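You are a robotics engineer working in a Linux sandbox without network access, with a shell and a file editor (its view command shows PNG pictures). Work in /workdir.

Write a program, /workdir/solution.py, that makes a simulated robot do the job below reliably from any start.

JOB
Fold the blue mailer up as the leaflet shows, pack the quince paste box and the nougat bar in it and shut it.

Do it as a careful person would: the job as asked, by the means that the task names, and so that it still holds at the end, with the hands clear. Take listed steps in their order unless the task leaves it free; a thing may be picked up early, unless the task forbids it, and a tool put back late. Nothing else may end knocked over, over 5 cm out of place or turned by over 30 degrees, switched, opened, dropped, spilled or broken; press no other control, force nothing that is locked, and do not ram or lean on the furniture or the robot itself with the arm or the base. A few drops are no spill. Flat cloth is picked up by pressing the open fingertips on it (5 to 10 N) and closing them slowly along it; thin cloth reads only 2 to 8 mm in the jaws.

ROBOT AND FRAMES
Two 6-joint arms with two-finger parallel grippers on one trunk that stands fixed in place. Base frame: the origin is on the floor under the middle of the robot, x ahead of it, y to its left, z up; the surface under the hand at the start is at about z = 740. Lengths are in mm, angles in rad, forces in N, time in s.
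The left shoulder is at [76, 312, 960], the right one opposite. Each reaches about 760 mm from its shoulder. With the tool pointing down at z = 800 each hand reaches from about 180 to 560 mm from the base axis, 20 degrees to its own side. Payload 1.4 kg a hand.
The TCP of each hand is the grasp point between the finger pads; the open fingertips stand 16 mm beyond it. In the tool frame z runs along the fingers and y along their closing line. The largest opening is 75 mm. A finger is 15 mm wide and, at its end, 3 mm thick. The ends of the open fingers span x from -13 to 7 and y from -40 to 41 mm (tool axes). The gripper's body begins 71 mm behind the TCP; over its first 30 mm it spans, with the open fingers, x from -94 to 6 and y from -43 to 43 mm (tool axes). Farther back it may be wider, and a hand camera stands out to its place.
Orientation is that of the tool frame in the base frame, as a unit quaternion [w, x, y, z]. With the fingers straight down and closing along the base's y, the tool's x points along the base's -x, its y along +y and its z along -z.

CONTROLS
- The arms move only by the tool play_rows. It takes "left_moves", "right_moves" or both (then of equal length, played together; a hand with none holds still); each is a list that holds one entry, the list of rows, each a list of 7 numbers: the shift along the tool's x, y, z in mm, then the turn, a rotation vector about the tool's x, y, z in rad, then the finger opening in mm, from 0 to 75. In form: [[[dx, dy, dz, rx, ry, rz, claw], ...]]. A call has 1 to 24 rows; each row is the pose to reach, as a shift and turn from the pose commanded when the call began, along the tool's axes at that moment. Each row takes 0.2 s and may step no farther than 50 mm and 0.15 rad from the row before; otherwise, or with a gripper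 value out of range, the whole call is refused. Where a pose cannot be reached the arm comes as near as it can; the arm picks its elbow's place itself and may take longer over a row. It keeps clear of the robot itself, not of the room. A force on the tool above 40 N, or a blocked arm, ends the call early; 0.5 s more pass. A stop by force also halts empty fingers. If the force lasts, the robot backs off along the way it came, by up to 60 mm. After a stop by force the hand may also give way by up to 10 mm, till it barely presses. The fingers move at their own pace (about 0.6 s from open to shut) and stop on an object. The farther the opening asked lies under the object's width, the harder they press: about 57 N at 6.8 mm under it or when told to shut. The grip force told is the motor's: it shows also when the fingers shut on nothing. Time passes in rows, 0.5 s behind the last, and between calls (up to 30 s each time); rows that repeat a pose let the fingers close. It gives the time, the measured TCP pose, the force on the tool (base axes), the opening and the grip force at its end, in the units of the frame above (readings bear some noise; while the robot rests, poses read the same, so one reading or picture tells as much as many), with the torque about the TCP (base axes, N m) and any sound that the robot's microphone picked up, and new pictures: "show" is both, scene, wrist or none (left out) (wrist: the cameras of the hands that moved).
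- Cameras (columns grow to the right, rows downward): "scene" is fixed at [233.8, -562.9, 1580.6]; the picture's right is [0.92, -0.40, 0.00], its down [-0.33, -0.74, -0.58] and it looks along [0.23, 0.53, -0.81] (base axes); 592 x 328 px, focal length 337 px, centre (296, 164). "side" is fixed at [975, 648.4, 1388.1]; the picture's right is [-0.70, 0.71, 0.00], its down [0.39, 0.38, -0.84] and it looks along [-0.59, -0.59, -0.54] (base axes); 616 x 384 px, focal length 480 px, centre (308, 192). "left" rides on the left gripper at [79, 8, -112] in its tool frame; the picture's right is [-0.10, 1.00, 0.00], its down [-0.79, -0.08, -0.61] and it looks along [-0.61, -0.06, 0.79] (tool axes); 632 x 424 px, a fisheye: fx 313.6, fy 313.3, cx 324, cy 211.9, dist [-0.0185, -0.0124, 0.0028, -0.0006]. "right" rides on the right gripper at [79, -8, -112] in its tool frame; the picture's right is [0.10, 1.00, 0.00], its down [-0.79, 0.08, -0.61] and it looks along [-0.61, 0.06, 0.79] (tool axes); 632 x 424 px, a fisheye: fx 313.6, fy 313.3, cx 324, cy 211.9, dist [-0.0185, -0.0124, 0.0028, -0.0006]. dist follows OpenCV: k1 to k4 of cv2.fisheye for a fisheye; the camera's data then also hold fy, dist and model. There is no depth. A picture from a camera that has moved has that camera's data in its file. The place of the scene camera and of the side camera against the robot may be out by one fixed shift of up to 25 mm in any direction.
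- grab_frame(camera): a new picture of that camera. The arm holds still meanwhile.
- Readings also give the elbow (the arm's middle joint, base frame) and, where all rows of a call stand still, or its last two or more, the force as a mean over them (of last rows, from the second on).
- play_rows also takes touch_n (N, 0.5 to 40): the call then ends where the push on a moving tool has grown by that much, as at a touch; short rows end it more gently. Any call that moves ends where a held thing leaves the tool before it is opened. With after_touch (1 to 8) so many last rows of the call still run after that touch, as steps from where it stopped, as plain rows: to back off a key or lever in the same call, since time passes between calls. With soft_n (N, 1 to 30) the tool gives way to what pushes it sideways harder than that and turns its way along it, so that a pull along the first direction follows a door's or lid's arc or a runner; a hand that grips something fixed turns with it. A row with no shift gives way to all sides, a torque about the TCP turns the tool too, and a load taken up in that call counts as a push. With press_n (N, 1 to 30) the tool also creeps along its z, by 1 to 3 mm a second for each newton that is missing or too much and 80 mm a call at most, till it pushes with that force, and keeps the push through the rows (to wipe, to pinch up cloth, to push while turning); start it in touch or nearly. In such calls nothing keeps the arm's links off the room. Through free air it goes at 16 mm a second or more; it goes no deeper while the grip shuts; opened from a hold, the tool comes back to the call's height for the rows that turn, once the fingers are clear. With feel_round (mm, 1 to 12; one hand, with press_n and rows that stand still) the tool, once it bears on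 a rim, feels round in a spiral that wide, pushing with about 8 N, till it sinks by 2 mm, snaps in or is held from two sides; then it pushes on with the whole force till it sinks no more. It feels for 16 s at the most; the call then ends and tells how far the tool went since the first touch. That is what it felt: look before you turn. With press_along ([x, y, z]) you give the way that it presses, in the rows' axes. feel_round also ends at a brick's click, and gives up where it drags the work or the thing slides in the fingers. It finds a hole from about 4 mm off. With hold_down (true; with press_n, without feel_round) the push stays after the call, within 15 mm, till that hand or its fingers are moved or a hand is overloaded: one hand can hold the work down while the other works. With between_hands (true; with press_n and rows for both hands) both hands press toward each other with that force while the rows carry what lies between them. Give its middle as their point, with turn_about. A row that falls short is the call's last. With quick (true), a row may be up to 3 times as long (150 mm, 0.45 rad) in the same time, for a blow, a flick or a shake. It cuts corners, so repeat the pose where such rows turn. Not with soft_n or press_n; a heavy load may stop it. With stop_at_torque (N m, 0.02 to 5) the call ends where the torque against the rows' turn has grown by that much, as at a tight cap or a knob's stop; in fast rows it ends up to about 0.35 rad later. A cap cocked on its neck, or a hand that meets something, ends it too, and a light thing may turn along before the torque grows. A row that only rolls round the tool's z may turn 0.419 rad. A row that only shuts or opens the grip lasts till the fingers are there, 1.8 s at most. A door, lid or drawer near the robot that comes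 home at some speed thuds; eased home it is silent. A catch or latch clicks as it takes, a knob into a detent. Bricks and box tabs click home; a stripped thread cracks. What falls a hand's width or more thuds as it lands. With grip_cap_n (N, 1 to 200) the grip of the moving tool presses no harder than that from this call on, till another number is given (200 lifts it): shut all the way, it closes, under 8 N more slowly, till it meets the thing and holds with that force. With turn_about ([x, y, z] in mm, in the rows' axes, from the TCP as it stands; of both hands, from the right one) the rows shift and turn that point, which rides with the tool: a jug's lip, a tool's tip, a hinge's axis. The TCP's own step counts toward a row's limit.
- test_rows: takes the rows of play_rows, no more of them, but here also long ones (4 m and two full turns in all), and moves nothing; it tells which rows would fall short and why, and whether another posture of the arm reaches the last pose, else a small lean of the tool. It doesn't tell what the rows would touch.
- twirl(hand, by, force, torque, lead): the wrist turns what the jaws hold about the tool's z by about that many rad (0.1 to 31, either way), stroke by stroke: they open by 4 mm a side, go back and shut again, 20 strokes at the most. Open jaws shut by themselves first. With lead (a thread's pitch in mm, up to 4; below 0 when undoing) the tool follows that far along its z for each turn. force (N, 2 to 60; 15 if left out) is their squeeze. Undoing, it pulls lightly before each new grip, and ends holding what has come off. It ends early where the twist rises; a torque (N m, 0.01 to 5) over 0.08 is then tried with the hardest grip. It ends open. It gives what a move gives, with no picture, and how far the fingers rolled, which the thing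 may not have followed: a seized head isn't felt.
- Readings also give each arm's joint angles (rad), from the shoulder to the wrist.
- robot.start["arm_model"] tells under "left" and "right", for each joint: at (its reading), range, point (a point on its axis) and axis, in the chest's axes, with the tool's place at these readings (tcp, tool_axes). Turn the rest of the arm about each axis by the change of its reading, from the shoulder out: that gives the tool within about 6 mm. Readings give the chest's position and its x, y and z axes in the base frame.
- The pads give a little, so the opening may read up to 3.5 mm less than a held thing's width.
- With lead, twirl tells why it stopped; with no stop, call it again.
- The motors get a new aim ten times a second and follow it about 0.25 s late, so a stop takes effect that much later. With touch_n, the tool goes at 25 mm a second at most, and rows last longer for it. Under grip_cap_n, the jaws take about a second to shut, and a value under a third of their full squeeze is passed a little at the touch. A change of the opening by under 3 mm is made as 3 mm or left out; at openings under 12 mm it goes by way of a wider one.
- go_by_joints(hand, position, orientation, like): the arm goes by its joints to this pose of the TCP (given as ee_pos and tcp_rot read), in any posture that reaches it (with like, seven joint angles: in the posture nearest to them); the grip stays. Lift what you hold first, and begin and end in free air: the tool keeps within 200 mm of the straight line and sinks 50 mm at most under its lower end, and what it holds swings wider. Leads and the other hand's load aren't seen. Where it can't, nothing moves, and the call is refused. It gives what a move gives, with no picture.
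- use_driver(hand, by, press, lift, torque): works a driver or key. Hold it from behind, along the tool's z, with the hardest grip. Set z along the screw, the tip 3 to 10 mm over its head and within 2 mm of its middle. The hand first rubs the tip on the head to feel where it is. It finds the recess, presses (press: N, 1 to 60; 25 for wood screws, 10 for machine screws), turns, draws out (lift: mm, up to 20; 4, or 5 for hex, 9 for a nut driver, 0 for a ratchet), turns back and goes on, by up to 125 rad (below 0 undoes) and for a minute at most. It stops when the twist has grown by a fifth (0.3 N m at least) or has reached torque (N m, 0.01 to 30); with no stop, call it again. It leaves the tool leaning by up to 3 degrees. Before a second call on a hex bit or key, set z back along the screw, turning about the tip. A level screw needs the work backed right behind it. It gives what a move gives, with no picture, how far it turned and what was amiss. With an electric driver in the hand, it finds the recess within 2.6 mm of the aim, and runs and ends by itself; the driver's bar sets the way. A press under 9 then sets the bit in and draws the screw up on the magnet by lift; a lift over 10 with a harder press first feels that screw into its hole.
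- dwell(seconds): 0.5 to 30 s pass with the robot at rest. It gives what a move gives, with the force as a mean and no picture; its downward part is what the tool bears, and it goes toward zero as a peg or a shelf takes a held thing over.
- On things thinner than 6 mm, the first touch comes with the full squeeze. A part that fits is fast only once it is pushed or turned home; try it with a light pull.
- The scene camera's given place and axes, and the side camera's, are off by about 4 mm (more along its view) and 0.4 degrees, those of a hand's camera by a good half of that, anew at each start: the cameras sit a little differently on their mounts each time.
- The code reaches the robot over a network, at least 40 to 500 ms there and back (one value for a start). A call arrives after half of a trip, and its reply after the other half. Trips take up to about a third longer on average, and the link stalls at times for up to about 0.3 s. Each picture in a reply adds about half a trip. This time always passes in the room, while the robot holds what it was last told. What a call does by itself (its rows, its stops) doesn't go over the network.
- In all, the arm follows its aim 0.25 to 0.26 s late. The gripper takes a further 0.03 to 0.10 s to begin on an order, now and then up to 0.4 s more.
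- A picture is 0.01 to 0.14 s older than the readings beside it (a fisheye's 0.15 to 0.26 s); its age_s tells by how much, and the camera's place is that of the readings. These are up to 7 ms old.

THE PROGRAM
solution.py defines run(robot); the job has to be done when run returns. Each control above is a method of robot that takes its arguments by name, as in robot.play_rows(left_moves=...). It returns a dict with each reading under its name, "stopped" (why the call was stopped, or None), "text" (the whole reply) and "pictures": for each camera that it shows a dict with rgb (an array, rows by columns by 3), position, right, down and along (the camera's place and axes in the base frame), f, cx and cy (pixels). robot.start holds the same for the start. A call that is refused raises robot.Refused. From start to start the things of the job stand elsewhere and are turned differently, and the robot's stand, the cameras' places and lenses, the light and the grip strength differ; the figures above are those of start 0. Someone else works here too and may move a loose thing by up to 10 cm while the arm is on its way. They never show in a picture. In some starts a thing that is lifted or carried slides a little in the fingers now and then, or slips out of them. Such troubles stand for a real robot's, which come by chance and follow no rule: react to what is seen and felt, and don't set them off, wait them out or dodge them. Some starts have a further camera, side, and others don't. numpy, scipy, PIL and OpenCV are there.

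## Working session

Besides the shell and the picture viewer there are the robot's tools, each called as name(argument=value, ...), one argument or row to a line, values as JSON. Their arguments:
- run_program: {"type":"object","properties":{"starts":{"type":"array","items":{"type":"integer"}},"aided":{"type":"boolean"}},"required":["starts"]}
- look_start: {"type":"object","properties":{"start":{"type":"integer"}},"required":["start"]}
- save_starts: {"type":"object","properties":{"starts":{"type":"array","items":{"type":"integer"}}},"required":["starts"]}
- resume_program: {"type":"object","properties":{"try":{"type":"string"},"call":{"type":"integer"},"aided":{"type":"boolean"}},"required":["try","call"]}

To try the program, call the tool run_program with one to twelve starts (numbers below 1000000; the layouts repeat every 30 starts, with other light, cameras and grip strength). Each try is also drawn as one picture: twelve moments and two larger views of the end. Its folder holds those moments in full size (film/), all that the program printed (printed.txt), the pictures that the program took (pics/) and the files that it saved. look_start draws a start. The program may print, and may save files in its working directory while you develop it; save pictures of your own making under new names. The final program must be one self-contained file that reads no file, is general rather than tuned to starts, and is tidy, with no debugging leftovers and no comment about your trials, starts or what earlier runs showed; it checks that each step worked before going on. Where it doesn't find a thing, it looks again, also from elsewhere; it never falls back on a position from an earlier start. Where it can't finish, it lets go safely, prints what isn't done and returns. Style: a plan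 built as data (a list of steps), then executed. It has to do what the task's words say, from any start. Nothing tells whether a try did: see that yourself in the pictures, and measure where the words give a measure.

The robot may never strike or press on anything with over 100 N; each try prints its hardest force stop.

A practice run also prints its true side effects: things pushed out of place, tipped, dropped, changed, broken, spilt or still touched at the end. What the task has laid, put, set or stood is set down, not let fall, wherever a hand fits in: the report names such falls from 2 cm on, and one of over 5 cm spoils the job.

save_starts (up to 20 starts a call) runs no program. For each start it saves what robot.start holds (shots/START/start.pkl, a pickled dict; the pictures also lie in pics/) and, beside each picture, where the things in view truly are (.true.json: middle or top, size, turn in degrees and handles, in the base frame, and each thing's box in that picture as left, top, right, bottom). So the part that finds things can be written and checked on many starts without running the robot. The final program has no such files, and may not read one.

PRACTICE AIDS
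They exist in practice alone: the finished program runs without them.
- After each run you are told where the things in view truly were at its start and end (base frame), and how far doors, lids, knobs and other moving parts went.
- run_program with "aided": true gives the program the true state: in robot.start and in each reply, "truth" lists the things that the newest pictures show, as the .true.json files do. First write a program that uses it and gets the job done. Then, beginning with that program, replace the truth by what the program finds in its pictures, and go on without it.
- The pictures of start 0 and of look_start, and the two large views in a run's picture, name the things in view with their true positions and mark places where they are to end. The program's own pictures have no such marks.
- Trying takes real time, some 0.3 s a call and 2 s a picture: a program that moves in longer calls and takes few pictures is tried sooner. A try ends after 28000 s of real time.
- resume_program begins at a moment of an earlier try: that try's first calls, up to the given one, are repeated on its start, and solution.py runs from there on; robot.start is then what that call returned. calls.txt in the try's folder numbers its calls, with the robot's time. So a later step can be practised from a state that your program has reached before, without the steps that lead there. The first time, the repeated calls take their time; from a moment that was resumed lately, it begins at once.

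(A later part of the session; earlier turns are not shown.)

```bash
cd /workdir; cat src/a_geometry.py src/c_motion.py
```

```text
"""Fold the blue mailer, pack the quince paste box and the nougat bar in it, and shut it.

Lengths are in mm and forces in N. Joint angles are in rad, all other angles in degrees.
The mailer's frame lies under the middle of its base: x toward its right wall, y toward its lid, z up.
"""
import re
from dataclasses import dataclass, field
from itertools import product

import cv2
import numpy as np
from scipy.spatial.distance import cdist
from scipy.spatial.transform import Rotation

TABLE = 740.0
HANDS = ('left', 'right')
OTHER = {'left': 'right', 'right': 'left'}
SIGN = {'left': -1.0, 'right': 1.0}


class Trouble(Exception):
    """A step did not go as it should."""


# ---------------------------------------------------------------- frames

def cos(degrees):
    return np.cos(np.radians(degrees))


def sin(degrees):
    return np.sin(np.radians(degrees))


def rx(a):
    c, s = cos(a), sin(a)
    return np.array([[1, 0, 0], [0, c, -s], [0, s, c]])


def ry(a):
    c, s = cos(a), sin(a)
    return np.array([[c, 0, s], [0, 1, 0], [-s, 0, c]])


def rz(a):
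    c, s = cos(a), sin(a)
    return np.array([[c, -s, 0], [s, c, 0], [0, 0, 1]])


def turn(vector):
    return cv2.Rodrigues(np.asarray(vector, float))[0]


def pose(R=None, p=(0, 0, 0)):
    T = np.eye(4)
    if R is not None:
        T[:3, :3] = R
    T[:3, 3] = p
    return T


def inv(T):
    return pose(T[:3, :3].T, -T[:3, :3].T @ T[:3, 3])


def apply(T, points):
    return np.asarray(points, float) @ T[:3, :3].T + T[:3, 3]


def twist(T):
    """A pose as its shift and its rotation vector."""
    return np.r_[T[:3, 3], Rotation.from_matrix(T[:3, :3]).as_rotvec()]


def untwist(x):
    return pose(turn(x[3:]), x[:3])


def between(A, B, share):
    return A @ untwist(share * twist(inv(A) @ B))


def gap(A, B):
    """The distance and the angle between two poses."""
    x = twist(inv(A) @ B)
    return np.linalg.norm(x[:3]), np.degrees(np.linalg.norm(x[3:]))


def raised(T, z):
    return pose(None, (0, 0, z)) @ T


def drawn_back(T, distance):
    return T @ pose(None, (0, 0, -distance))


def on_table(x, y, yaw):
    return pose(rz(yaw), (x, y, TABLE))


def spot(T):
    """The x, y and yaw of a pose on the table."""
    return np.array([T[0, 3], T[1, 3], np.degrees(np.arctan2(T[1, 0], T[0, 0]))])


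def wrapped(angle):
    return (angle + 180) % 360 - 180


# ---------------------------------------------------------------- the arms

LIMITS = np.array([[-2.55, 2.55], [-1.535, 2.059], [0.035, 3.054], [-1.535, 1.535], [0.035, 3.106], [-2.059, 2.059]])
UPPER_ARM, FOREARM, WRIST, TOOL = 264.0, np.array([245.0, 0.0, 60.0]), 74.0, np.array([44.0, 0.0, 166.3])
STIFFNESS = np.array([80.0, 80.0, 80.0, 10.0, 10.0, 10.0])
FRICTION = np.radians([0.33, 1.25, 0.8, 0.72, 0.6, 0.58])
BACKLASH = np.radians([0.125, 0.04, 0.01, 0.02, 0.075, 0.045])
FLEX = np.radians([0.0, 0.075, 0.05, 0.4, 0.85, 0.4])
LINK_WEIGHTS = 9.81 * np.array([1.5, 1.0, 0.45, 0.4, 0.7])
TIP, TIP_CORNER = (1.0, 0.0, 15.5), (7.0, 0.0, 15.5)
CAMERA_CORNERS = list(product((62, 100), (-25, 25), (-140, -98)))
BODY_CORNERS = list(product((-94, 6), (-43, 43), (-101, -71)))
BALL = np.vstack([np.eye(3), -np.eye(3)])
TRUNK = ((-80, -400, 800), (160, 400, 860))


def foot(hand):
    return np.array([60.0, -300.0 * SIGN[hand], 960.0])


def joints_of(hand, reading):
    """The six joint angles, in the right arm's sense for either arm."""
    q = np.array(reading, float)[[0, 1, 3, 4, 5, 6]]
    if hand == 'left':
        q[0], q[4], q[5] = -q[0], np.pi - q[4], -q[5]
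    return q


def chain(hand, q):
    """Points on the six joint axes, the axes, and the pose of the tool."""
    a = np.degrees(q)
    R0 = rz(a[0])
    R1 = R0 @ ry(a[1])
    R2 = R1 @ ry(a[2] - 90)
    R3 = R2 @ ry(a[3])
    R4 = R3 @ rz(90 - a[4])
    R = R4 @ rx(a[5]) @ ry(90)
    points = np.cumsum([foot(hand), R0[:, 0] * 20, R1[:, 2] * UPPER_ARM, R2 @ FOREARM, R3[:, 0] * WRIST, [0, 0, 0]], 0)
    axes = np.array([R0[:, 2], R0[:, 1], R0[:, 1], R0[:, 1], -R3[:, 2], R4[:, 0]])
    return points, axes, pose(R, points[5] + R @ TOOL)


def fk(hand, q):
    return chain(hand, q)[2]


def ik(hand, T):
    """Elbow-up joint angles for a tool pose, and the margin in degrees to the nearest limit."""
    R = T[:3, :3]
    w = T[:3, 3] - R @ TOOL - foot(hand)
    q0 = np.arctan2(w[1], w[0])
    A = rz(-np.degrees(q0)) @ R @ ry(-90)
    swing, pitch, roll = np.arcsin(np.clip(A[1, 0], -1, 1)), np.arctan2(-A[2, 0], A[0, 0]), np.arctan2(-A[1, 2], A[1, 1])
    r, z = np.hypot(w[0], w[1]) - 20 - WRIST * np.cos(pitch), w[2] + WRIST * np.sin(pitch)
    fore = np.linalg.norm(FOREARM)
    c = (r * r + z * z - UPPER_ARM ** 2 - fore ** 2) / (2 * UPPER_ARM * fore)
    bend = np.arccos(np.clip(c, -1, 1))
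    q1 = np.arctan2(r, z) - np.arctan2(fore * np.sin(bend), UPPER_ARM + fore * np.cos(bend))
    q2 = bend + np.arctan2(FOREARM[2], FOREARM[0])
    q = np.array([q0, q1, q2, pitch - q1 - q2 + np.pi / 2, np.pi / 2 - swing, roll])
    return q, np.degrees(min((q - LIMITS[:, 0]).min(), (LIMITS[:, 1] - q).min(), bend - 0.1 if c < 1 else 0.9 - c))


def push_torques(hand, q, force, contact):
    """The joint torques in N m that make a point of the tool push with a force."""
    points, axes, T = chain(hand, q)
    return np.cross(axes, apply(T, contact) - points) @ force / 1000


def sag(hand, q):
    """How far the arm's weight bends the joints beyond their readings."""
    points, axes, T = chain(hand, q)
    centres = np.vstack([(points[1:4] + points[2:5]) / 2, apply(T, [[-44, 0, -140], [-30, 0, -90]])])
    levers = np.array([LINK_WEIGHTS[max(j - 1, 0):] @ (centres[max(j - 1, 0):] - points[j]) for j in range(6)])
    return FLEX * np.cross(levers, axes)[:, 2] / 1000


def true_pose(hand, q, error):
    """The tool's pose under an arm's errors: its joint zeros (6) and the twist of its foot (6)."""
    stand = pose(None, foot(hand))
    return stand @ untwist(error[6:12]) @ inv(stand) @ fk(hand, q + error[:6])


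def room(hand, T):
    """How freely an arm takes a pose: the least of its joint margin and its gaps to table, trunk and itself."""
    q, margin = ik(hand, T)
    joints, axes, _ = chain(hand, q)
    camera = apply(T, CAMERA_CORNERS)
    points = np.vstack([apply(T, BODY_CORNERS), camera, joints[4] - 88 * axes[4] + 36 * BALL, joints[3] + 45 * BALL])
    gaps = np.linalg.norm(points - np.clip(points, *TRUNK), axis=1)
    trunk = min(gaps.min(), gaps[:len(BODY_CORNERS)].min() - 42)
    forearm = np.linalg.norm(camera[:, None] - np.linspace(joints[2], joints[3], 9), axis=2).min() - 33
    return min(margin, np.degrees(q[1]) + 30, (points[:, 2].min() - TABLE) / 1.2, trunk / 1.5, forearm / 1.5)


def first_roomy(hand, poses, enough):
    """The first of some poses that has enough room, or else the roomiest."""
    return max(poses, key=lambda T: min(room(hand, T), enough))


class Side:
    """A frame on the table as one hand works in it: mirrored for the left hand, so +x is the hand's own side."""

    def __init__(self, hand, M):
        self.M, self.sign = M, SIGN[hand]

    def _at(self, heading, R, point, tip):
        R = self.M[:3, :3] @ rz(90 + self.sign * (heading - 90)) @ R
        return pose(R, self.M[:3, 3] + self.vector(*point) - R @ np.multiply(tip, [1, self.sign, 1]))

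    def vector(self, x, y, z):
        return self.M[:3, :3] @ [self.sign * x, y, z]

    def upright(self, point, heading, pitch=0, lean=0, tip=TIP):
        """Fingers down, the gripper's body toward heading; it pitches back toward its camera and leans to its right."""
        return self._at(heading, rx(self.sign * lean) @ ry(180 - pitch), point, tip)

    def slanted(self, point, toward, tilt, roll=0, tip=TIP):
        """The hand tilts toward a direction and rolls about its fingers; at no roll its camera is below."""
        return self._at(toward + 180, ry(180 - tilt) @ rz(self.sign * roll), point, tip)

    def tip_of(self, T, tip=TIP):
        return apply(inv(self.M) @ T, np.multiply(tip, [1, self.sign, 1])) * [self.sign, 1, 1]


# ---------------------------------------------------------------- the blank

CARD = 3.0


def blank_panels():
    """For each panel its parent, a point of its crease, the way it points and its outline, all when flat."""
    def whole(half):
        return half + [(-x, y) for x, y in reversed(half)]

    panels = {
        'base': (None, (0, 0), (0, 1), whole([(98.3, -59), (98.3, 59)])),
        'front': ('base', (0, -59), (0, -1),
                  whole([(0.1, -110.3), (7.9, -113.6), (11.2, -121.5), (95, -121.5), (95, -59)])),
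        'back': ('base', (0, 59), (0, 1), whole([(95, 59), (95, 122)])),
        'lid': ('back', (0, 122), (0, 1), whole([(87, 122), (87, 236.4)])),
        'flap': ('lid', (0, 236.4), (0, 1), whole([(81.3, 236.4), (81.3, 273), (78.6, 283), (71, 290.4), (61, 293)])),
    }
    ear = [(95, 62), (146, 62.5), (148.2, 66), (148.2, 104), (124, 117.7), (95, 119.7)]
    wing = [(87, 123.5), (100, 128.3), (110, 134.8), (119, 143.6), (128, 154.5), (139.8, 173.7), (139.8, 212), (87, 229)]
    for side, sign in SIGN.items():
        for name, parent, outline in (
                ('front ear', 'front', [(x, -y) for x, y in reversed(ear)]),
                ('back ear', 'back', ear),
                ('outer wall', 'base', [(98.3, -60.4), (161.3, -60.4), (161.3, 60.4), (98.3, 60.4)]),
                ('wall top', f'{side} outer wall', [(161.3, -56.1), (168.2, -55.8), (168.2, 55.8), (161.3, 56.1)]),
                ('inner wall', f'{side} wall top', [(168.2, -55.8), (228.6, -53.5), (228.6, 53.5), (168.2, 55.8)]),
                ('wing', 'lid', wing)):
            outline = [(sign * x, y) for x, y in outline][::int(sign)]
            panels[f'{side} {name}'] = (parent, (outline[0][0], 0), (sign, 0), outline)
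    return panels


PANELS = blank_panels()


def panel_poses(folds):
    """For each panel the motion that takes it from the flat blank to its place."""
    poses = {}
    for name, (parent, point, way, _) in PANELS.items():
        R = turn(np.array([way[1], -way[0], 0.0]) * np.radians(folds.get(name, 0.0)))
        pivot = np.array([*point, CARD / 2])
        poses[name] = poses.get(parent, np.eye(4)) @ pose(R, pivot - R @ pivot)
    return poses


@dataclass
class Mailer:
    """Where the mailer lies and how far each crease is folded."""
    M: np.ndarray
    folds: dict = field(default_factory=lambda: dict.fromkeys(PANELS, 0.0))

    def folded(self, changes):
        return Mailer(self.M, {**self.folds, **changes})

    def frames(self):
        return self.M @ np.array(list(panel_poses(self.folds).values()))


# ---------------------------------------------------------------- moving

OPEN, FULL_GRIP = 75.0, 200.0
FREE = np.zeros(3)


@dataclass
class Way:
    """A waypoint: tool pose, finger opening, push, mm a row, least number of rows. What is left out stays as it is."""
    T: np.ndarray = None
    opening: float = None
    push: np.ndarray = None
    pace: float = None
    rows: int = 1


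def down(newtons):
    return np.array([0.0, 0.0, -newtons])


class Arm:
    """One arm: its readings, its calibration, and the commands that bring its soft joints to a true pose and push."""

    def __init__(self, hand, reply):
        self.hand, self.error, self.mount = hand, np.zeros(18), None
        self.command, self.push, self.contact, self.adrift = None, FREE, TIP, False
        self.lead, self.bias = np.zeros(6), np.zeros(6)
        self.read(reply)
        self.goal, self.grip = self.T, min(self.opening, OPEN)

    def read(self, reply):
        w, x, y, z = reply[f'{self.hand}_tcp_rot']
        self.reading = pose(Rotation.from_quat([x, y, z, w]).as_matrix(), reply[f'{self.hand}_ee_pos'])
        self.opening = reply[f'{self.hand}_opening']
        if self.command is None:
            self.command = self.reading
        q = joints_of(self.hand, reply[f'{self.hand}_joint angles'])
        drive = np.clip(2 * (ik(self.hand, self.command)[0] - q) / FRICTION, -1, 1)
        self.q = q + sag(self.hand, q) - BACKLASH * drive - FLEX * push_torques(self.hand, q, self.push, self.contact)

    @property
    def T(self):
        return true_pose(self.hand, self.q, self.error)

    @property
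    def shortfall(self):
        return np.linalg.norm(apply(self.T, TIP) - apply(self.goal, TIP))

    def camera(self, q, error):
        return true_pose(self.hand, q, error) @ self.mount @ untwist(error[12:])

    def joints_for(self, T):
        stand = pose(None, foot(self.hand))
        return ik(self.hand, stand @ inv(untwist(self.error[6:12])) @ inv(stand) @ T)[0] - self.error[:6]

    def command_for(self, T, push):
        """Take a pose as the next goal, and give the command that allows for sag, friction and the push."""
        q = self.joints_for(T)
        self.lead = np.clip(self.lead + (q - self.joints_for(self.goal)) / np.radians(0.15), -1, 1)
        self.goal, self.push = T, push
        q = q - sag(self.hand, q) + push_torques(self.hand, q, push, self.contact) / STIFFNESS
        return fk(self.hand, np.clip(q + self.lead * (FRICTION + BACKLASH) + self.bias, *(LIMITS + [0.01, -0.01]).T))

    def catch_up(self, gain):
        """Add a share of what the joints now fall short by to the commands that follow."""
        self.bias = np.clip(self.bias + gain * (self.joints_for(self.goal) - self.q), -0.12, 0.12)

    def route(self, *poses):
        """Waypoints through free air: the wrist turns as its joints allow, and the tool goes as straight as it has room to."""
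        ways, start = [], self.goal
        for T in poses:
            for q, line in zip(np.linspace(ik(self.hand, start)[0], ik(self.hand, T)[0], 7)[1:-1], np.linspace(start, T, 7)[1:-1]):
                swung = fk(self.hand, q)
                bow = np.maximum(swung[:3, 3] - line[:3, 3], (-np.inf, -np.inf, 0))
                choices = (pose(swung[:3, :3], line[:3, 3] + share * bow) for share in (0, 0.25, 0.5, 0.75, 1))
                ways.append(Way(first_roomy(self.hand, choices, 3), pace=42))
            ways.append(Way(T))
            start = T
        return ways

    def rows(self, ways):
        """Waypoints as single rows of pose, opening and push."""
        T, opening, push, pace, rows = self.goal, self.grip, self.push, 30.0, []
        for way in ways:
            way = way if isinstance(way, Way) else Way(way)
            start, start_push = T, push
            T, opening, push, pace = (old if new is None else new for old, new in
                                      zip((T, opening, push, pace), (way.T, way.opening, way.push, way.pace)))
            distance, angle = gap(start, T)
            count = int(np.ceil(max(way.rows, distance / pace,
                                    angle / min(6.5, pace) + np.linalg.norm(push - start_push) / 2.5)))
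            rows += [(between(start, T, share), opening, start_push + share * (push - start_push))
                     for share in np.arange(1, count + 1) / count]
        return rows


class Rig:
    """The robot's arms, cameras and microphone."""

    def __init__(self, robot):
        self.robot, self.heard, self.at_rest = robot, '', True
        self.arms = {hand: Arm(hand, robot.start) for hand in HANDS}

    def call(self, control, **arguments):
        try:
            reply = getattr(self.robot, control)(**arguments)
        except self.robot.Refused as refusal:
            raise Trouble(f'{control} was refused: {refusal}') from refusal
        if 'left_ee_pos' in reply:
            for arm in self.arms.values():
                arm.read(reply)
        self.at_rest = control == 'dwell' or (control == 'grab_frame' and self.at_rest)
        self.heard += str(reply.get('heard', ''))
        return reply

    def move(self, hand, *ways, squeeze=None):
        self.move_all({hand: ways}, squeeze)

    def follow(self, hand, ways, gain=0.7, repeats=1, limit=np.inf):
        """Go through waypoints against a resistance, making up at each for what the hand fell short at the last."""
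        arm = self.arms[hand]
        for way in ways:
            for _ in range(repeats):
                self.move(hand, way)
                if arm.shortfall > limit:
                    raise Trouble('the hand is held up')
                arm.catch_up(gain)
                if arm.shortfall < 6:
                    break

    def travel(self, hand, *poses, opening=None):
        self.move(hand, Way(opening=opening), *self.arms[hand].route(*poses), Way())

    def move_all(self, ways, squeeze=None):
        """Take each hand through its waypoints, all at the same time."""
        paths = {hand: self.arms[hand].rows(ways[hand]) for hand in ways}
        last, steps = {hand: self.arms[hand].command for hand in paths}, []
        for index in range(max(map(len, paths.values()))):
            commands = {}
            for hand, path in paths.items():
                T, self.arms[hand].grip, push = path[min(index, len(path) - 1)]
                commands[hand] = self.arms[hand].command_for(T, push)
            count = 1 + int(max(np.max(np.divide(gap(last[hand], commands[hand]), (47, 8))) for hand in paths))
            steps += [{hand: (between(last[hand], commands[hand], share), self.arms[hand].grip) for hand in paths}
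                      for share in np.arange(1, count + 1) / count]
            last = commands
        while steps:
            steps, squeeze = self.play(steps, squeeze), None

    def play(self, steps, squeeze):
        """Send one call's worth of steps, and give those that are left."""
        arguments = {} if squeeze is None else {'grip_cap_n': squeeze}
        for hand in steps[0]:
            origin = inv(self.arms[hand].command)
            arguments[f'{hand}_moves'] = [[[*twist(origin @ step[hand][0]).tolist(), float(step[hand][1])]
                                           for step in steps[:24]]]
        reply = self.call('play_rows', **arguments)
        for hand, (command, _) in steps[:24][-1].items():
            self.arms[hand].command = command
        short = [reply[key] for key in reply if 'out of reach' in key]
        if not (short or reply['stopped']):
            return steps[24:]
        wanted = {hand: (arm.command, arm.grip) for hand, arm in self.arms.items()}
        for hand in HANDS if reply['stopped'] else steps[0]:
            self.arms[hand].command, self.arms[hand].adrift = self.arms[hand].reading, True
        if short or 'held thing' not in reply['stopped']:
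            raise Trouble(f'the move ended early: {short or reply["stopped"]}')
        row = re.search(r'stopped in row (\d+)', reply['text'])
        rest = [{**wanted, **step} for step in steps[min(int(row.group(1)) if row else 24, len(steps)) - 1:]]
        return [{hand: (between(self.arms[hand].command, T, share), opening) for hand, (T, opening) in rest[0].items()}
                for share in (0.25, 0.5, 0.75)] + rest

    def resync(self, hand):
        """In free air, command the hand's goal anew in absolute terms."""
        arm = self.arms[hand]
        command = arm.command_for(arm.goal, FREE)
        x, y, z, w = Rotation.from_matrix(command[:3, :3]).as_quat()
        self.call('go_by_joints', hand=hand, position=command[:3, 3].tolist(), orientation=[w, x, y, z])
        arm.command, arm.adrift = command, False

    def settle(self, hand):
        """In free air, work off what friction leaves between the hand and its goal."""
        arm = self.arms[hand]
        for _ in range(2):
            if arm.shortfall < 0.8:
                return
            short = arm.joints_for(arm.goal) - arm.q
            back = (short * arm.lead < 0) & (abs(short) > np.radians(0.1))
            arm.lead = np.where(back, np.sign(short), arm.lead)
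            arm.bias = np.where(back, -1, 1) * (arm.bias + short)
            self.move(hand, Way())

    def press(self, hand, push, squeeze=None):
        """Push from where the hand has got to, without straining toward its former goal."""
        arm = self.arms[hand]
        arm.goal, arm.lead, arm.bias = arm.T, np.zeros(6), np.zeros(6)
        self.move(hand, Way(push=push, rows=2), Way(), squeeze=squeeze)

    def wait(self, seconds):
        self.call('dwell', seconds=seconds)

    def view(self, camera):
        if not self.at_rest:
            self.wait(0.5)
        picture = self.call('grab_frame', camera=camera)['pictures'][camera]
        if camera not in self.arms:
            return View(picture, camera_pose(picture))
        arm = self.arms[camera]
        if arm.mount is None:
            arm.mount = inv(arm.reading) @ camera_pose(picture)
        return View(picture, arm.camera(arm.q, arm.error))
```

```bash
cd /workdir; cat src/d_job.py src/f_walls.py
```

```text
# ---------------------------------------------------------------- what the robot knows

@dataclass(frozen=True)
class Item:
    name: str
    size: tuple
    orange: bool


QUINCE = Item('quince paste box', (100, 55, 19), True)
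NOUGAT = Item('nougat bar', (120, 40, 17), False)
AHEAD = on_table(0, 0, -90)
HOME = {hand: Side(hand, AHEAD).upright((260, 350, 260), 155, 32) for hand in HANDS}
LOOKOUTS = (((300, 300, 230), 90, 0), ((230, 390, 300), 90, 25))
FARTHER_LOOKOUTS = (((430, 330, 250), 60, 15), ((120, 330, 220), 120, 0))
ARM_SPREADS = np.r_[np.radians([1.5, 0.8, 0.8, 3, 2, 2.5]), [5] * 3, np.radians([0.6] * 3), [2.5] * 3, np.radians([0.25] * 3)]
ARM_SCATTER = np.diag(np.r_[[0.4] * 3, np.radians([0.08] * 3)] ** 2)


class Job:
    """The robot with its picture of the mailer and the items."""

    def __init__(self, robot):
        self.rig = Rig(robot)
        self.arms = self.rig.arms
        self.mailer = None
        self.unsure, self.locked = {}, set()
        self.items, self.packed = {}, []
        self.sightings, self.sighted_at = [], []
        self.holds, self.loads = dict.fromkeys(HANDS), {}
        self.attempt = 0

    def side(self, hand):
        return Side(hand, self.mailer.M)

    def go_home(self, *hands):
        for hand in hands:
            self.arms[hand].bias, self.arms[hand].contact = np.zeros(6), TIP
        away = [hand for hand in hands if max(gap(self.arms[hand].goal, HOME[hand])) > 1]
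        if away:
            self.rig.move_all({hand: self.arms[hand].route(HOME[hand]) + [Way(opening=0)] for hand in away}, FULL_GRIP)
        for hand in hands:
            if hand in away or self.arms[hand].adrift:
                self.rig.resync(hand)

    def fits(self, views, mailer):
        found = [find_edges(view, mailer.frames(), 3) for view in views]
        seen, missing = sum(len(e.panel) for e in found), sum(len(e.missing) for e in found)
        return seen >= 50 and missing <= 0.3 * seen

    def sight_blank(self, hand):
        """Add what a hand's camera sees of the flat blank to the arms' calibration."""
        view = self.rig.view(hand)
        apparent = search_mailer([view], self.mailer.folds, spot(self.mailer.M), 70, 10)
        tries = []
        for view.T in (view.T, self.mailer.M @ inv(apparent.M) @ view.T):
            covariance, edges = fit_camera(view, self.mailer, (25, 18, 12, 8, 5, 3, 2))
            tries.append((len(edges.panel) - len(edges.missing), view.T, covariance))
        _, view.T, covariance = max(tries, key=lambda result: result[0])
        if not self.fits([view], self.mailer):
            return False
        whitening = np.linalg.inv(np.linalg.cholesky(covariance + ARM_SCATTER))
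        self.sightings.append((hand, self.arms[hand].q, len(self.sighted_at) - 1, inv(self.mailer.M) @ view.T, whitening))
        return self.fit_arms()[-1] < 8

    def fit_arms(self):
        """Fit the arms' errors and the blank's places to all sightings. Gives each sighting's misfit."""
        def errors(x):
            places = [on_table(*place) for place in self.sighted_at + x[36:].reshape(-1, 3)]
            error = dict(zip(HANDS, x[:36].reshape(2, -1)))
            return np.concatenate([whitening @ twist(inv(places[place] @ seen) @ self.arms[hand].camera(q, error[hand]))
                                   for hand, q, place, seen, whitening in self.sightings])

        spreads = np.r_[ARM_SPREADS, ARM_SPREADS, [50, 50, 20] * len(self.sighted_at)]
        x, trust = np.zeros(len(spreads)), 1
        for outlier in (100, 10, 3, 3, 3):
            x = solve(lambda x: trust * errors(x), x, spreads, 1, outlier)[0]
            misfits = np.linalg.norm(errors(x).reshape(-1, 6), axis=1)
            trust = np.repeat(1 / np.hypot(1, (misfits / 8) ** 2), 6)
        for arm, error in zip(self.arms.values(), x[:36].reshape(2, -1)):
            arm.goal, arm.error = true_pose(arm.hand, arm.joints_for(arm.goal), error), error
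        self.sighted_at = list(self.sighted_at + x[36:].reshape(-1, 3))
        self.mailer = Mailer(on_table(*self.sighted_at[-1]), self.mailer.folds)
        return misfits

    def look(self):
        """Bring the mailer's place and folds up to date, trying unsure creases over their ranges. Tells how far it moved."""
        hands = [hand for hand in HANDS if hand not in self.loads]
        views = [self.rig.view(hand) for hand in hands]
        for hand, view in zip(hands, views):
            view.nearest = 210 if self.holds[hand] else 0
        loose = ('back', 'lid') if self.mailer.folds['back'] else ()
        creases = [name for name in PANELS if name in self.unsure or (name in loose and name not in self.locked)]

        def refined(mailer):
            for reaches in ((14, 10, 7, 5), (5, 4, 3, 2)):
                for name, (low, high) in self.unsure.items():
                    mailer = scan_crease(views, mailer, name, low, high)
                mailer = fit_mailer(views, mailer, creases, reaches)
            return mailer

        states = [refined(self.mailer)]
        for span, swing in ((30, 12), (150, 60)):
            for folds in (self.mailer.folds, states[0].folds):
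                states.append(refined(search_mailer(views, folds, spot(self.mailer.M), span, swing)))
            best = max(states, key=lambda mailer: agreement(views, mailer, 2) + 5 * (mailer is states[0]))
            if self.fits(views, best):
                moved = gap(self.mailer.M, best.M)
                self.mailer, self.unsure = best, {}
                return moved[0] + 2 * moved[1]
        raise Trouble('the mailer is not seen as it should be')

    def survey(self, lookouts=LOOKOUTS):
        """Pictures of the table from each hand's home and lookouts."""
        self.go_home(*HANDS)
        views = [self.rig.view(hand) for hand in HANDS]
        for hand in HANDS:
            for lookout in lookouts:
                self.rig.travel(hand, Side(hand, AHEAD).upright(*lookout))
                views.append(self.rig.view(hand))
            self.go_home(hand)
        return views

    def spot_item(self, item, views, near=(480, 0), span=650):
        rough = [(view, search_item(view, item, near, span, 5)[1]) for view in views]
        score, P = max((search_item(view, item, spot(P), 16, 2) for view, P in rough), key=lambda match: match[0])
        self.items.pop(item, None)
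        if score > 0.5:
            self.items[item] = P
        return item in self.items

    def find_item(self, item, views=None):
        """Give an item's pose, after a search if it is not known."""
        if not (item in self.items or self.spot_item(item, views or self.survey())
                or self.spot_item(item, self.survey(FARTHER_LOOKOUTS)) or self.spot_item(item, [self.rig.view('scene')])):
            raise Trouble(f'the {item.name} is not found')
        return self.items[item]


# ---------------------------------------------------------------- holding the mailer

def on_front(side, angle, x, pitch, reach=35):
    """Fingers either side of the front wall, with their tips at that reach from its crease."""
    return side.upright((x, -59 - reach * cos(angle), CARD / 2 + reach * sin(angle)), 180, pitch, angle - 90)


def on_side_wall(side, y, z, pitch=40):
    """Fingers either side of the double wall on the hand's own side."""
    return side.upright((94.8, y, z), 90, pitch, 0, (4, 0, 15.5))


def check_pinch(job, hand, what, thickness=CARD):
    if not thickness - 2 < job.arms[hand].opening < thickness + 4:
        raise Trouble(f'the fingers do not have {what}')


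def let_go(job, hand, lift=0):
    """Ease a hand off whatever it touches, draw it back along its fingers or lift it, and take it home."""
    arm = job.arms[hand]
    if hand in job.loads:
        job.rig.travel(hand, *job.loads[hand][:0:-1])
        put_down(job, hand, job.loads[hand][0])
    if max(gap(arm.goal, HOME[hand])) > 25:
        job.rig.press(hand, FREE)
        opening = min(arm.opening + 24, OPEN) if arm.opening > arm.grip + 1 else None
        clear = first_roomy(hand, (pose(None, (z / 4, 0, z)) @ drawn_back(arm.goal, 65 - 0.8 * z) for z in range(lift, 81, 20)), 5)
        job.rig.move(hand, Way(opening=opening, rows=3), Way(clear, pace=12))
        aside = (pose(None, Side(hand, AHEAD).vector(x, 0, z)) @ clear for x, z in ((70, 30), (35, 15), (0, 0)))
        job.rig.travel(hand, first_roomy(hand, aside, 2))
    job.go_home(hand)
    job.holds[hand] = None


def approach(job, hand, hover, opening):
    """Go to the pose that hover() gives, and again if the mailer has been moved meanwhile."""
    for _ in range(3):
        job.rig.travel(hand, hover(), opening=opening)
        if job.look() < 12:
            return
    raise Trouble('the mailer does not lie still')


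def hold_front(job, hand, x=50, pitch=33):
    if job.holds[hand] == ('front', x, pitch):
        return
    for each in HANDS:
        let_go(job, each)
    approach(job, hand, lambda: on_front(job.side(hand), 89, x + 30, pitch, 90), 34)
    T = on_front(job.side(hand), 89, x, pitch)
    job.rig.move(hand, drawn_back(T, 45), Way(T, pace=9), Way(), squeeze=FULL_GRIP)
    job.rig.settle(hand)
    job.rig.move(hand, Way(opening=0, rows=5), Way(push=down(3)))
    check_pinch(job, hand, 'the front wall')
    job.holds[hand] = ('front', x, pitch)


def hold_side_wall(job, hand):
    if job.holds[hand] == 'side':
        return
    for each in HANDS:
        let_go(job, each)
    approach(job, hand, lambda: drawn_back(on_side_wall(job.side(hand), -8, 25), 85), 40)
    job.rig.move(hand, Way(on_side_wall(job.side(hand), -8, 25), pace=12), Way(), Way(opening=0, rows=5), squeeze=FULL_GRIP)
    check_pinch(job, hand, 'the side wall', 10)
    job.holds[hand] = 'side'


def carry(job, hand, station):
    """Slide the held mailer to a station."""
    target = on_table(*station)
    if max(gap(job.mailer.M, target)) > 6:
        grip = inv(job.mailer.M) @ job.arms[hand].goal
        count = int(max(np.divide(gap(job.mailer.M, target), (8, 3)))) + 4
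        job.rig.move(hand, *(Way(between(job.mailer.M, target, sin(a) ** 2) @ grip, push=down(2))
                             for a in np.linspace(0, 90, count)), Way())
        job.mailer.M = target
        job.look()


def bring(job, hand, station):
    """Slide the mailer to a station and leave it there."""
    if max(gap(job.mailer.M, on_table(*station))) > 10:
        if not job.holds[hand]:
            hold_front(job, hand, 40, 15)
        carry(job, hand, station)
    for each in HANDS:
        let_go(job, each)
    job.look()


def tilt(job, hand, angle):
    """Tip the held mailer toward the hand, so that its far side comes off the table. Gives the way back down."""
    arm, pivot = job.arms[hand], job.mailer.M @ pose(None, (105 * SIGN[hand], 0, 0))
    level, held = arm.goal, inv(arm.T) @ job.mailer.M
    job.rig.move(hand, Way(push=FREE), Way(pivot @ pose(ry(SIGN[hand] * angle)) @ inv(pivot) @ level, pace=1.5), Way())
    job.mailer.M = on_table(*spot(arm.T @ held))
    return Way(level, pace=2)


# ---------------------------------------------------------------- front and back wall

FRONT_STATION = (381, -55, -135)
BACK_STATION = (372, 55, -122)

# The press on the base and the grip on the wall's edge, try by try.
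PRY_FORCES = ((27, 20), (30, 24), (22, 15))


def pry_front(job):
    """Start the front wall: one fingertip bears on the base, the other grips the wall's edge and rolls it up."""
    hand, rig, x = 'right', job.rig, -45
    flat = job.mailer.folds['front'] < 6
    if flat:
        lay_out(job, FRONT_STATION)

    def astride(z):
        return job.side(hand).upright((x, -88.3, z), 180, 28, -1.8, TIP_CORNER)

    approach(job, hand, lambda: drawn_back(astride(12), 45), OPEN)
    job.unsure = {'front': (0, 60)}
    rig.move(hand, astride(26), Way(astride(7), pace=4), Way(rows=2), squeeze=FULL_GRIP)
    rig.settle(hand)
    job.arms[hand].contact = (7, -18, 15.5)
    newtons, squeeze = PRY_FORCES[job.attempt % len(PRY_FORCES) if flat else -1]
    rig.move(hand, Way(astride(1.5), pace=2), Way(push=down(newtons), rows=4), Way())
    rig.move(hand, Way(opening=0, rows=7), squeeze=14)
    side, heel = job.side(hand), (7, -job.arms[hand].opening / 2, 15.5)
    pivot = side.tip_of(job.arms[hand].T, heel)
    for index, part in enumerate(np.split(np.linspace(2, 28 if flat else 56, 18), (3, 8, 13))):
        if job.arms[hand].opening > 50:
            rig.move(hand, *(side.upright(pivot, 180, 28, lean, heel) for lean in part), squeeze=squeeze if index else None)
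    rig.wait(4)
    rig.move(hand, Way(opening=OPEN, rows=3))
    let_go(job, hand)


def fold_front(job):
    """Pinch the front wall and bend it so far over that it springs back to upright."""
    hand, rig, x, pitch = 'right', job.rig, -45, 15
    angle = job.mailer.folds['front']
    start = max(angle, 55)

    def around(opening):
        edge = np.array([x, -59 - 62 * cos(angle), 62 * sin(angle)])
        tip = edge + min(24, (edge[2] - 6) / sin(start)) * np.array([0, cos(start), -sin(start)])
        return job.side(hand).upright(tip, 180, pitch, start - 90, (1, np.interp(angle, (30, 55), (opening / 2 - 6, 0)), 15.5))

    approach(job, hand, lambda: drawn_back(around(36), 60), 36)
    side = job.side(hand)
    job.unsure = {'front': (10, 110), 'left front ear': (-40, 10), 'right front ear': (-40, 10)}
    rig.move(hand, drawn_back(around(36), 35), Way(around(36), pace=6), Way(), squeeze=FULL_GRIP)
    rig.move(hand, Way(on_front(side, start, x, pitch, 39), opening=0, rows=4), Way(rows=3), Way(push=down(4)))
    check_pinch(job, hand, 'the front wall')
    for part in np.split(np.linspace(start, 152, 24), 4):
        rig.move(hand, *(on_front(side, a, x, pitch, 39) for a in part))
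    rig.wait(15)
    job.mailer.folds['front'] = 88
    rig.move(hand, *(on_front(side, a, x, pitch, 39) for a in np.linspace(152, 96, 13)))
    rig.move(hand, Way(opening=36, push=FREE, rows=3))
    let_go(job, hand)


def on_wing(M, back, opening=CARD):
    """The right hand's pose on the lid's wing as it takes the back wall to an angle; the wing bends to suit the wrist."""
    folds = {'back': back, 'lid': np.interp(back, (0, 12, 100, 135), (0, 6, 6, 0)),
             'right wing': np.interp(back, (4, 12, 25, 45, 70, 100, 125, 148), (35, 28, 20, 15, 8, -3, -18, -35))}
    wing = Side('right', M @ panel_poses(folds)['right wing'])
    return wing.upright((100, 192, 0), 90, -np.interp(back, (0, 10, 30, 70), (-5, 0, 8, 20)), 90, (1, -opening / 2, 15.5))


def take_wing(job, back):
    """Pinch the lid's right wing, while the left hand holds the mailer, and tips it if the wing lies on the table."""
    level = tilt(job, 'left', np.interp(job.mailer.folds['back'], (0, 9), (6, 0)))
    rig, M, side = job.rig, job.mailer.M, job.side('right')
    below = np.interp(back, (7, 25), (15, 28))

    def beside(x, z=0):
        return pose(None, side.vector(x, below * sin(back), z - below * cos(back))) @ on_wing(M, back, 50)

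    rig.travel('right', beside(100, 50), opening=50)
    rig.move('right', beside(62, 2), Way(beside(8), pace=7), Way())
    rig.move('right', Way(on_wing(M, back), opening=14, rows=3), Way(opening=0, rows=7), squeeze=14)
    rig.move('left', level)
    check_pinch(job, 'right', 'the wing')
    job.holds['right'] = 'wing'


def pin_base(job):
    """Move the left hand from the front wall onto the base, and press it down."""
    rig, side = job.rig, job.side('left')
    pin = side.upright((30, -3, CARD), 90, 33, 0, TIP_CORNER)
    rig.move('left', Way(opening=30, rows=3), Way(drawn_back(job.arms['left'].goal, 60), pace=12))
    job.holds['left'] = None
    rig.travel('left', raised(pin, 90), opening=0)
    rig.move('left', raised(pin, 18), Way(pin, pace=3), Way(push=down(5), rows=2), Way())
    for newtons in (16, 24):
        rig.press('left', down(newtons))


def crease_back(job):
    """Press the bent-over back wall down farther with the left fingertips."""
    job.look()
    rig, side = job.rig, job.side('left')

    def on(angle, newtons=0.0):
        point = apply(panel_poses({'back': angle})['back'], (45, 109, 0))
        return Way(side.upright(point, 170, 28, 0, TIP_CORNER), push=newtons * side.vector(0, -sin(angle), cos(angle)), pace=4)

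    rig.travel('left', raised(on(138).T, 50), opening=0)
    rig.move('left', raised(on(138).T, 15), on(138))
    rig.follow('left', [on(angle, 3) for angle in (145, 150, 151)], 0.5)
    rig.wait(15)
    let_go(job, 'left')


def fold_back(job):
    """Raise the back wall by the lid's wing, and bend it so far over that it springs back to upright."""
    rig = job.rig
    hold_front(job, 'left', 40, 15)
    carry(job, 'left', BACK_STATION)
    start = max(job.mailer.folds['back'], 7)
    job.unsure = unsure = {'back': (0, 110), 'right wing': (-30, 20), 'left back ear': (-40, 10), 'right back ear': (-40, 10)}
    take_wing(job, start)
    pin_base(job)
    M, side = job.mailer.M, job.side('right')
    for part in np.split(np.linspace(start + 3, 88, 21), 3):
        rig.move('right', *(Way(on_wing(M, a), push=side.vector(0, -sin(a), cos(a)) * 2) for a in part))
    rig.move('right', Way(push=side.vector(0, -2, -7), rows=3), squeeze=25)
    check_pinch(job, 'right', 'the wing')
    shift = pose(None, (67, 16, 0))
    rig.press('left', down(8))
    rig.move_all({hand: [Way(shift @ arm.goal, push=down(7) + (3.5, 1, 0), rows=14), Way(push=down(7), rows=2)]
                  for hand, arm in job.arms.items()})
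    job.mailer = Mailer(shift @ M, {**job.mailer.folds, 'back': 82, 'lid': 12})
    let_go(job, 'left')
    job.look()
    M, job.unsure = job.mailer.M, unsure
    job.mailer.M = end = M @ pose(None, (0, -15, 0))
    for part in np.split(np.linspace(92, 148, 16), 4):
        rig.move('right', *(Way(on_wing(between(M, end, ramp(a, 92, 115)), a),
                                push=side.vector(0, -2 * ramp(a, 120, 100), -7)) for a in part))
    job.mailer.folds.update({'back': 141, 'lid': 8, 'right wing': -30})
    job.unsure = {}
    try:
        crease_back(job)
    finally:
        job.unsure = unsure
        job.mailer.folds.update(back=88, lid=0)
    rig.move('right', *(Way(on_wing(end, a), push=down(4)) for a in np.linspace(144, 94, 14)))
    rig.move('right', Way(opening=50, push=FREE, rows=3), on_wing(end, 84))
    let_go(job, 'right')
```

```bash
cd /workdir/dev; cat build.py harness.py o.sh l5.py x_wall.py; ls -t ../runs | head -14; df -h /workdir | tail -1
```

```text
"""build.py final | build.py [from=RUN:STEP] [first=N] [last=N] [v=A-B] [show=wrist|both] [x=extra.py]"""
import sys,glob,pickle,base64,zlib
src=''.join(open(f).read() for f in sorted(glob.glob('/workdir/src/[a-z]_*.py')))
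if sys.argv[1:]!=['final']:
    a=dict(x.split('=') for x in sys.argv[1:]);cfg=dict(state=None,first=0,last=int(a.get('last',99)),verbose=(),tries=int(a.get('tries',0)),show=a.get('show','wrist'))
    if 'v' in a: lo,_,hi=a['v'].partition('-');cfg['verbose']=range(int(lo),int(hi or lo)+1)
    if 'from' in a:
        r,s=a['from'].split(':');s=int(s);r,_,st=r.partition('.');d=glob.glob(f'/workdir/runs/{int(r):03d}_start{st or "*"}')[0];cfg['state']=pickle.load(open(d+'/ck.pkl','rb'))[s];cfg['first']=int(a.get('first',s))
        print('resume',d.split('/')[-1],'call',cfg['state']['D']['n'])
    src+=open('/workdir/dev/harness.py').read()+(open(a['x']).read() if 'x' in a else '')+f'\nCONFIG={base64.b64encode(zlib.compress(pickle.dumps(cfg)))!r}\n'
compile(src,'solution.py','exec');open('/workdir/solution.py','w').write(src)


# ================= dev harness (not part of the final program)
import pickle, base64, zlib, traceback, sys, time
np.set_printoptions(precision=1, suppress=True, linewidth=170)
LONG={'F':'front','B':'back','L':'lid','T':'flap'}
for _s in HANDS: LONG.update({_s[0]+k:_s+' '+v for k,v in dict(fe='front ear',be='back ear',O='outer wall',T='wall top',I='inner wall',W='wing').items()})
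SHORT={v:k for k,v in LONG.items()}
TRUE={'front wall':'front','back wall':'back','tuck flap':'flap','left lid wing':'left wing','right lid wing':'right wing'}
OUT=[];LOG=[];CK={};D=dict(gauge=np.eye(4),n=0,ang={},M=None,told={},items={},tilt=0,verbose=False)
def fm(v,d=0): return '('+','.join(f'{x:.{d}f}'.replace('-0','0') if abs(x)<.5 and not d else f'{x:.{d}f}' for x in v)+')'
def print(*a): OUT.append(f"{D['n']} "+' '.join(str(x) for x in a))
def take_truth(r):
    tr=r.get('truth',[]);m=[t for t in tr if t['name']=='blue mailer']
    for t in tr:
        if t['name'][0] in 'qn': D['items'][t['name']]=t
    parts={TRUE.get(t['name'][12:],t['name'][12:]):t for t in tr if 'now' in t}
    for k,t in parts.items(): D['ang'][k]=t['now']
    if not m: return
    m=m[0];a=m['yaw'];c=np.array(m['centre']);num=a*3600;den=3600
    for k,t in parts.items():
        if 'ear' in k or 'wing' in k: continue
        w=PANELS[k][2]
        for p in(t['pivot'],t['centre']):
            d=np.array(p)-c;e=wrapped(np.degrees(np.arctan2(d[1],d[0])-np.arctan2(w[1],w[0]))-a)
            if abs(e)<2: num+=(d[0]**2+d[1]**2)*(a+e);den+=d[0]**2+d[1]**2
    D['M']=spot(D['gauge']@on_table(c[0],c[1],num/den));D['tilt']=m['tilt']
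    for k,kid,sg in(('back','back ear',1),('front','front ear',-1),('lid','wing',1)):
        for h in HANDS:
            if k not in parts and f'{h} {kid}' in parts:
                x=rz(-a)@parts[f'{h} {kid}']['axis']*-SIGN[h]*sg
                D['ang'][k]=(np.degrees(np.arctan2(x[2],x[1]*sg))+90)%360-90-(D['ang'].get('back',0) if k=='lid' else 0)
def changes():
    c={k:v for k,v in D['ang'].items() if abs(v-D['told'].get(k,0))>1.9};D['told'].update(c)
    return ' '.join(f'{SHORT[k]}{v:.0f}' for k,v in c.items())+(f" tilt{D['tilt']:.0f}" if D['tilt']>1 else '')
def plain(x):
    if isinstance(x,Item): return ('ITEM',x.name)
    if isinstance(x,Mailer): return ('MAILER',x.M,dict(x.folds))
    if isinstance(x,dict): return {plain(k):plain(v) for k,v in x.items()}
    if isinstance(x,(list,set)): return type(x)(plain(v) for v in x)
    return x
def unplain(x):
    if isinstance(x,tuple) and x and isinstance(x[0],str) and x[0]=='ITEM': return QUINCE if x[1][0]=='q' else NOUGAT
    if isinstance(x,tuple) and x and isinstance(x[0],str) and x[0]=='MAILER': return Mailer(x[1],x[2])
    if isinstance(x,dict): return {unplain(k):unplain(v) for k,v in x.items()}
    if isinstance(x,(list,set)): return type(x)(unplain(v) for v in x)
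    return x
class Spy:
    def __init__(s,robot): s.r=robot;s.start=robot.start;s.Refused=robot.Refused
    def __getattr__(s,name):
        def f(**kw):
            if name=='play_rows' and D['verbose']: kw['show']=D['verbose']
            r=getattr(s.r,name)(**kw);D['n']+=1;D['t']=r.get('t',D.get('t',0));take_truth(r)
            e={k:v for k,v in r.items() if k not in('pictures','text','truth')}
            e['pictures']={c:{k:v for k,v in p.items() if k!='rgb'} for c,p in r.get('pictures',{}).items()}
            e.update(n=D['n'],true=(D['M'],dict(D['ang'])),items=dict(D['items']));LOG.append(e)
            for k in r:
                if any(w in k for w in('leant','heard','stopped in')): print('  !',k[:7],str(r[k])[:14])
            return r
        return f
def wrap(cls,name,after):
    old=getattr(cls,name)
    def new(self,*a,**k):
        r=old(self,*a,**k);after(self,r,*a,**k);return r
    setattr(cls,name,new)
def after_call(rig,r,*a,**k):
    LOG[-1].update(T={h:x.T for h,x in rig.arms.items()},cam={h:x.camera(x.q,x.error) for h,x in rig.arms.items() if x.mount is not None},belief=plain(D['job'].mailer))
def after_move(rig,r,ways,*a,**k):
    if 'room' in D: print('  ROOM',*D.pop('room'))
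    LOG[-1]['rows']=D.pop('rows')
    if D['verbose'] and D['M'] is not None:
        M=on_table(*D['M']);o=[]
        for h in ways:
            x=rig.arms[h];s=Side(h,M);p=s.tip_of(x.T)
            o.append(f"{h[0]}{fm(p)} e{fm(p-s.tip_of(x.goal))} F{fm(np.array(LOG[-1].get(h+'_mean force',LOG[-1][h+'_contact_force']))@M[:3,:3]*[SIGN[h],1,1])} o{x.opening:.0f}")
        m=fm(D['M']) if abs(D['M']-D.get('toldM',0)).max()>2 else '';c=changes()
        if m: D['toldM']=D['M']
        if c or m or any(rig.arms[h].push.any() for h in ways): print(*o,'|',m,c)
def after_look(job,r,*a,**k):
    LOG[-1]['belief']=LOG[max(-2,-len(LOG))]['belief']=plain(job.mailer)
    if D['M'] is None: return
    e=spot(job.mailer.M)-D['M'];e[2]=wrapped(e[2]);bad={SHORT[k]:f'{job.mailer.folds[k]:.0f}/{v:.0f}' for k,v in D['ang'].items() if abs(job.mailer.folds[k]-v)>6}
    new={k:v for k,v in bad.items() if k not in D.get('bad',())};D['bad']=bad;bad=new
    if bad or abs(e).max()>3.5: print('look',fm(e),*[k+v for k,v in bad.items()])
def after_spot(job,r,item,*a,**k):
    t=D['items'].get(item.name)
    if not r: print('   no',item.name[:6])
    elif t:
        e=spot(job.items[item])-spot(D['gauge']@on_table(*t['centre'][:2],t['yaw']));e[2]=wrapped(2*e[2])/2
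        if abs(e).max()>8 or D['verbose']: print('  ',item.name[:6],'err',fm(e))
def after_cmd(arm,C,T,push):
    r=room(arm.hand,T)
    if r<D.get('room',(1.5,))[0]: D['room']=(round(r),arm.hand,fm(np.degrees(ik(arm.hand,T)[0])),fm(T[:3,3]))
    D.setdefault('rows',[]).append((arm.hand,T,arm.grip))
wrap(Arm,'command_for',after_cmd)
wrap(Rig,'call',after_call);wrap(Rig,'move_all',after_move);wrap(Job,'look',after_look);wrap(Job,'spot_item',after_spot)
wrap(Job,'sight_blank',lambda job,r,h:r or print('   bad sighting',h))
def run(robot):
    cfg=pickle.loads(zlib.decompress(base64.b64decode(CONFIG)));job=D['job']=Job(Spy(robot));t0=time.time()
    try:
        if cfg['state']:
            st=cfg['state'];job.__dict__.update(unplain(st['job']));D.update(st['D'])
            if 'gauge' not in st['D']: D['gauge']=job.mailer.M@inv(on_table(*D['M']))
            for h in HANDS: job.arms[h].__dict__.update(st['arms'][h])
        for i in range(cfg['first'],min(cfg['last']+1,len(PLAN))+1):
            CK[i]=dict(job=plain({k:v for k,v in job.__dict__.items() if k not in('rig','arms')}),arms={h:dict(a.__dict__) for h,a in job.arms.items()},D=plain({k:D[k] for k in('n','ang','M','told','items','gauge')}))
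            if i>cfg['last'] or i==len(PLAN): print('END');break
            D['verbose']=cfg['show'] if i in cfg['verbose'] else False
            if cfg.get('tries'): PLAN[i].tries=cfg['tries']+2*(PLAN[i].action is pry_front)
            ok=carry_out(job,PLAN[i]);extra=''
            if PLAN[i].action is calibrate and ok:
                m=job.fit_arms();extra=f'misfit {np.median(m):.1f} {m.max():.1f} err '+(fm(wrapped(spot(job.mailer.M)-D['M']),1) if D['M'] is not None else '')
                if D['M'] is not None: D['gauge']=job.mailer.M@inv(on_table(*D['M']))@D['gauge'];D['M']=spot(job.mailer.M)
            print(f'[{i}]',PLAN[i].action.__name__,'' if ok else 'FAILED',changes() if D['M'] is not None else '',extra)
            if not ok: break
    except Exception:
        print('CRASH',traceback.format_exc()[-900:])
    finally:
        print(f"t={D.get('t',0):.0f} real={time.time()-t0:.0f}")
        pickle.dump(LOG,open('log.pkl','wb'));pickle.dump(CK,open('ck.pkl','wb'));open('out.txt','w').write('\n'.join(OUT)+'\n')
#!/bin/bash
# o.sh N : compact out.txt of the last N runs (verbose move lines left out)
for d in $(ls -d /workdir/runs/* | tail -${1:-1}); do echo; echo "== $(basename $d)"; grep -v '^[0-9]* [lr](' $d/out.txt | sed -E 's/\] [a-z_]+ +/] /; s/ +/ /g; s/! heard click, click/CC/; s/ $//' | cut -c1-${2:-130} | tr '\n' ';'; done; echo
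from lib import *
r,a,b=sys.argv[1],int(sys.argv[2]),int(sys.argv[3])
for e in load(r,False):
    if a<=e['n']<=b and 'left_opening' in e:
        M=on_table(*e['true'][0])
        print(e['n'],*[f"{h[0]}{np.round(Side(h,M).tip_of(e['T'][h])).astype(int).tolist()} F{np.round(e[h+'_contact_force']).astype(int).tolist()}".replace(', ',',') for h in sys.argv[4].split(',')],*[f"{k}{e['true'][1].get(LONG[k],0):.0f}/{e['belief'][2][LONG[k]]:.0f}" for k in sys.argv[5:]])
_follow=Rig.follow
def follow(self,hand,ways,gain=0.7,*a,**k):
    _follow(self,hand,ways,gain,*a,**k)
    if gain==0.3 and D['job'].attempt==0: raise Trouble('injected')
Rig.follow=follow
067_start115
066_start92
066_start117
066_start95
066_start102
066_start88
066_start78
066_start89
066_start115
066_start91
066_start94
065_start79
065_start86
065_start82
/dev/vda        252G  3.0G   79G   4% /
```

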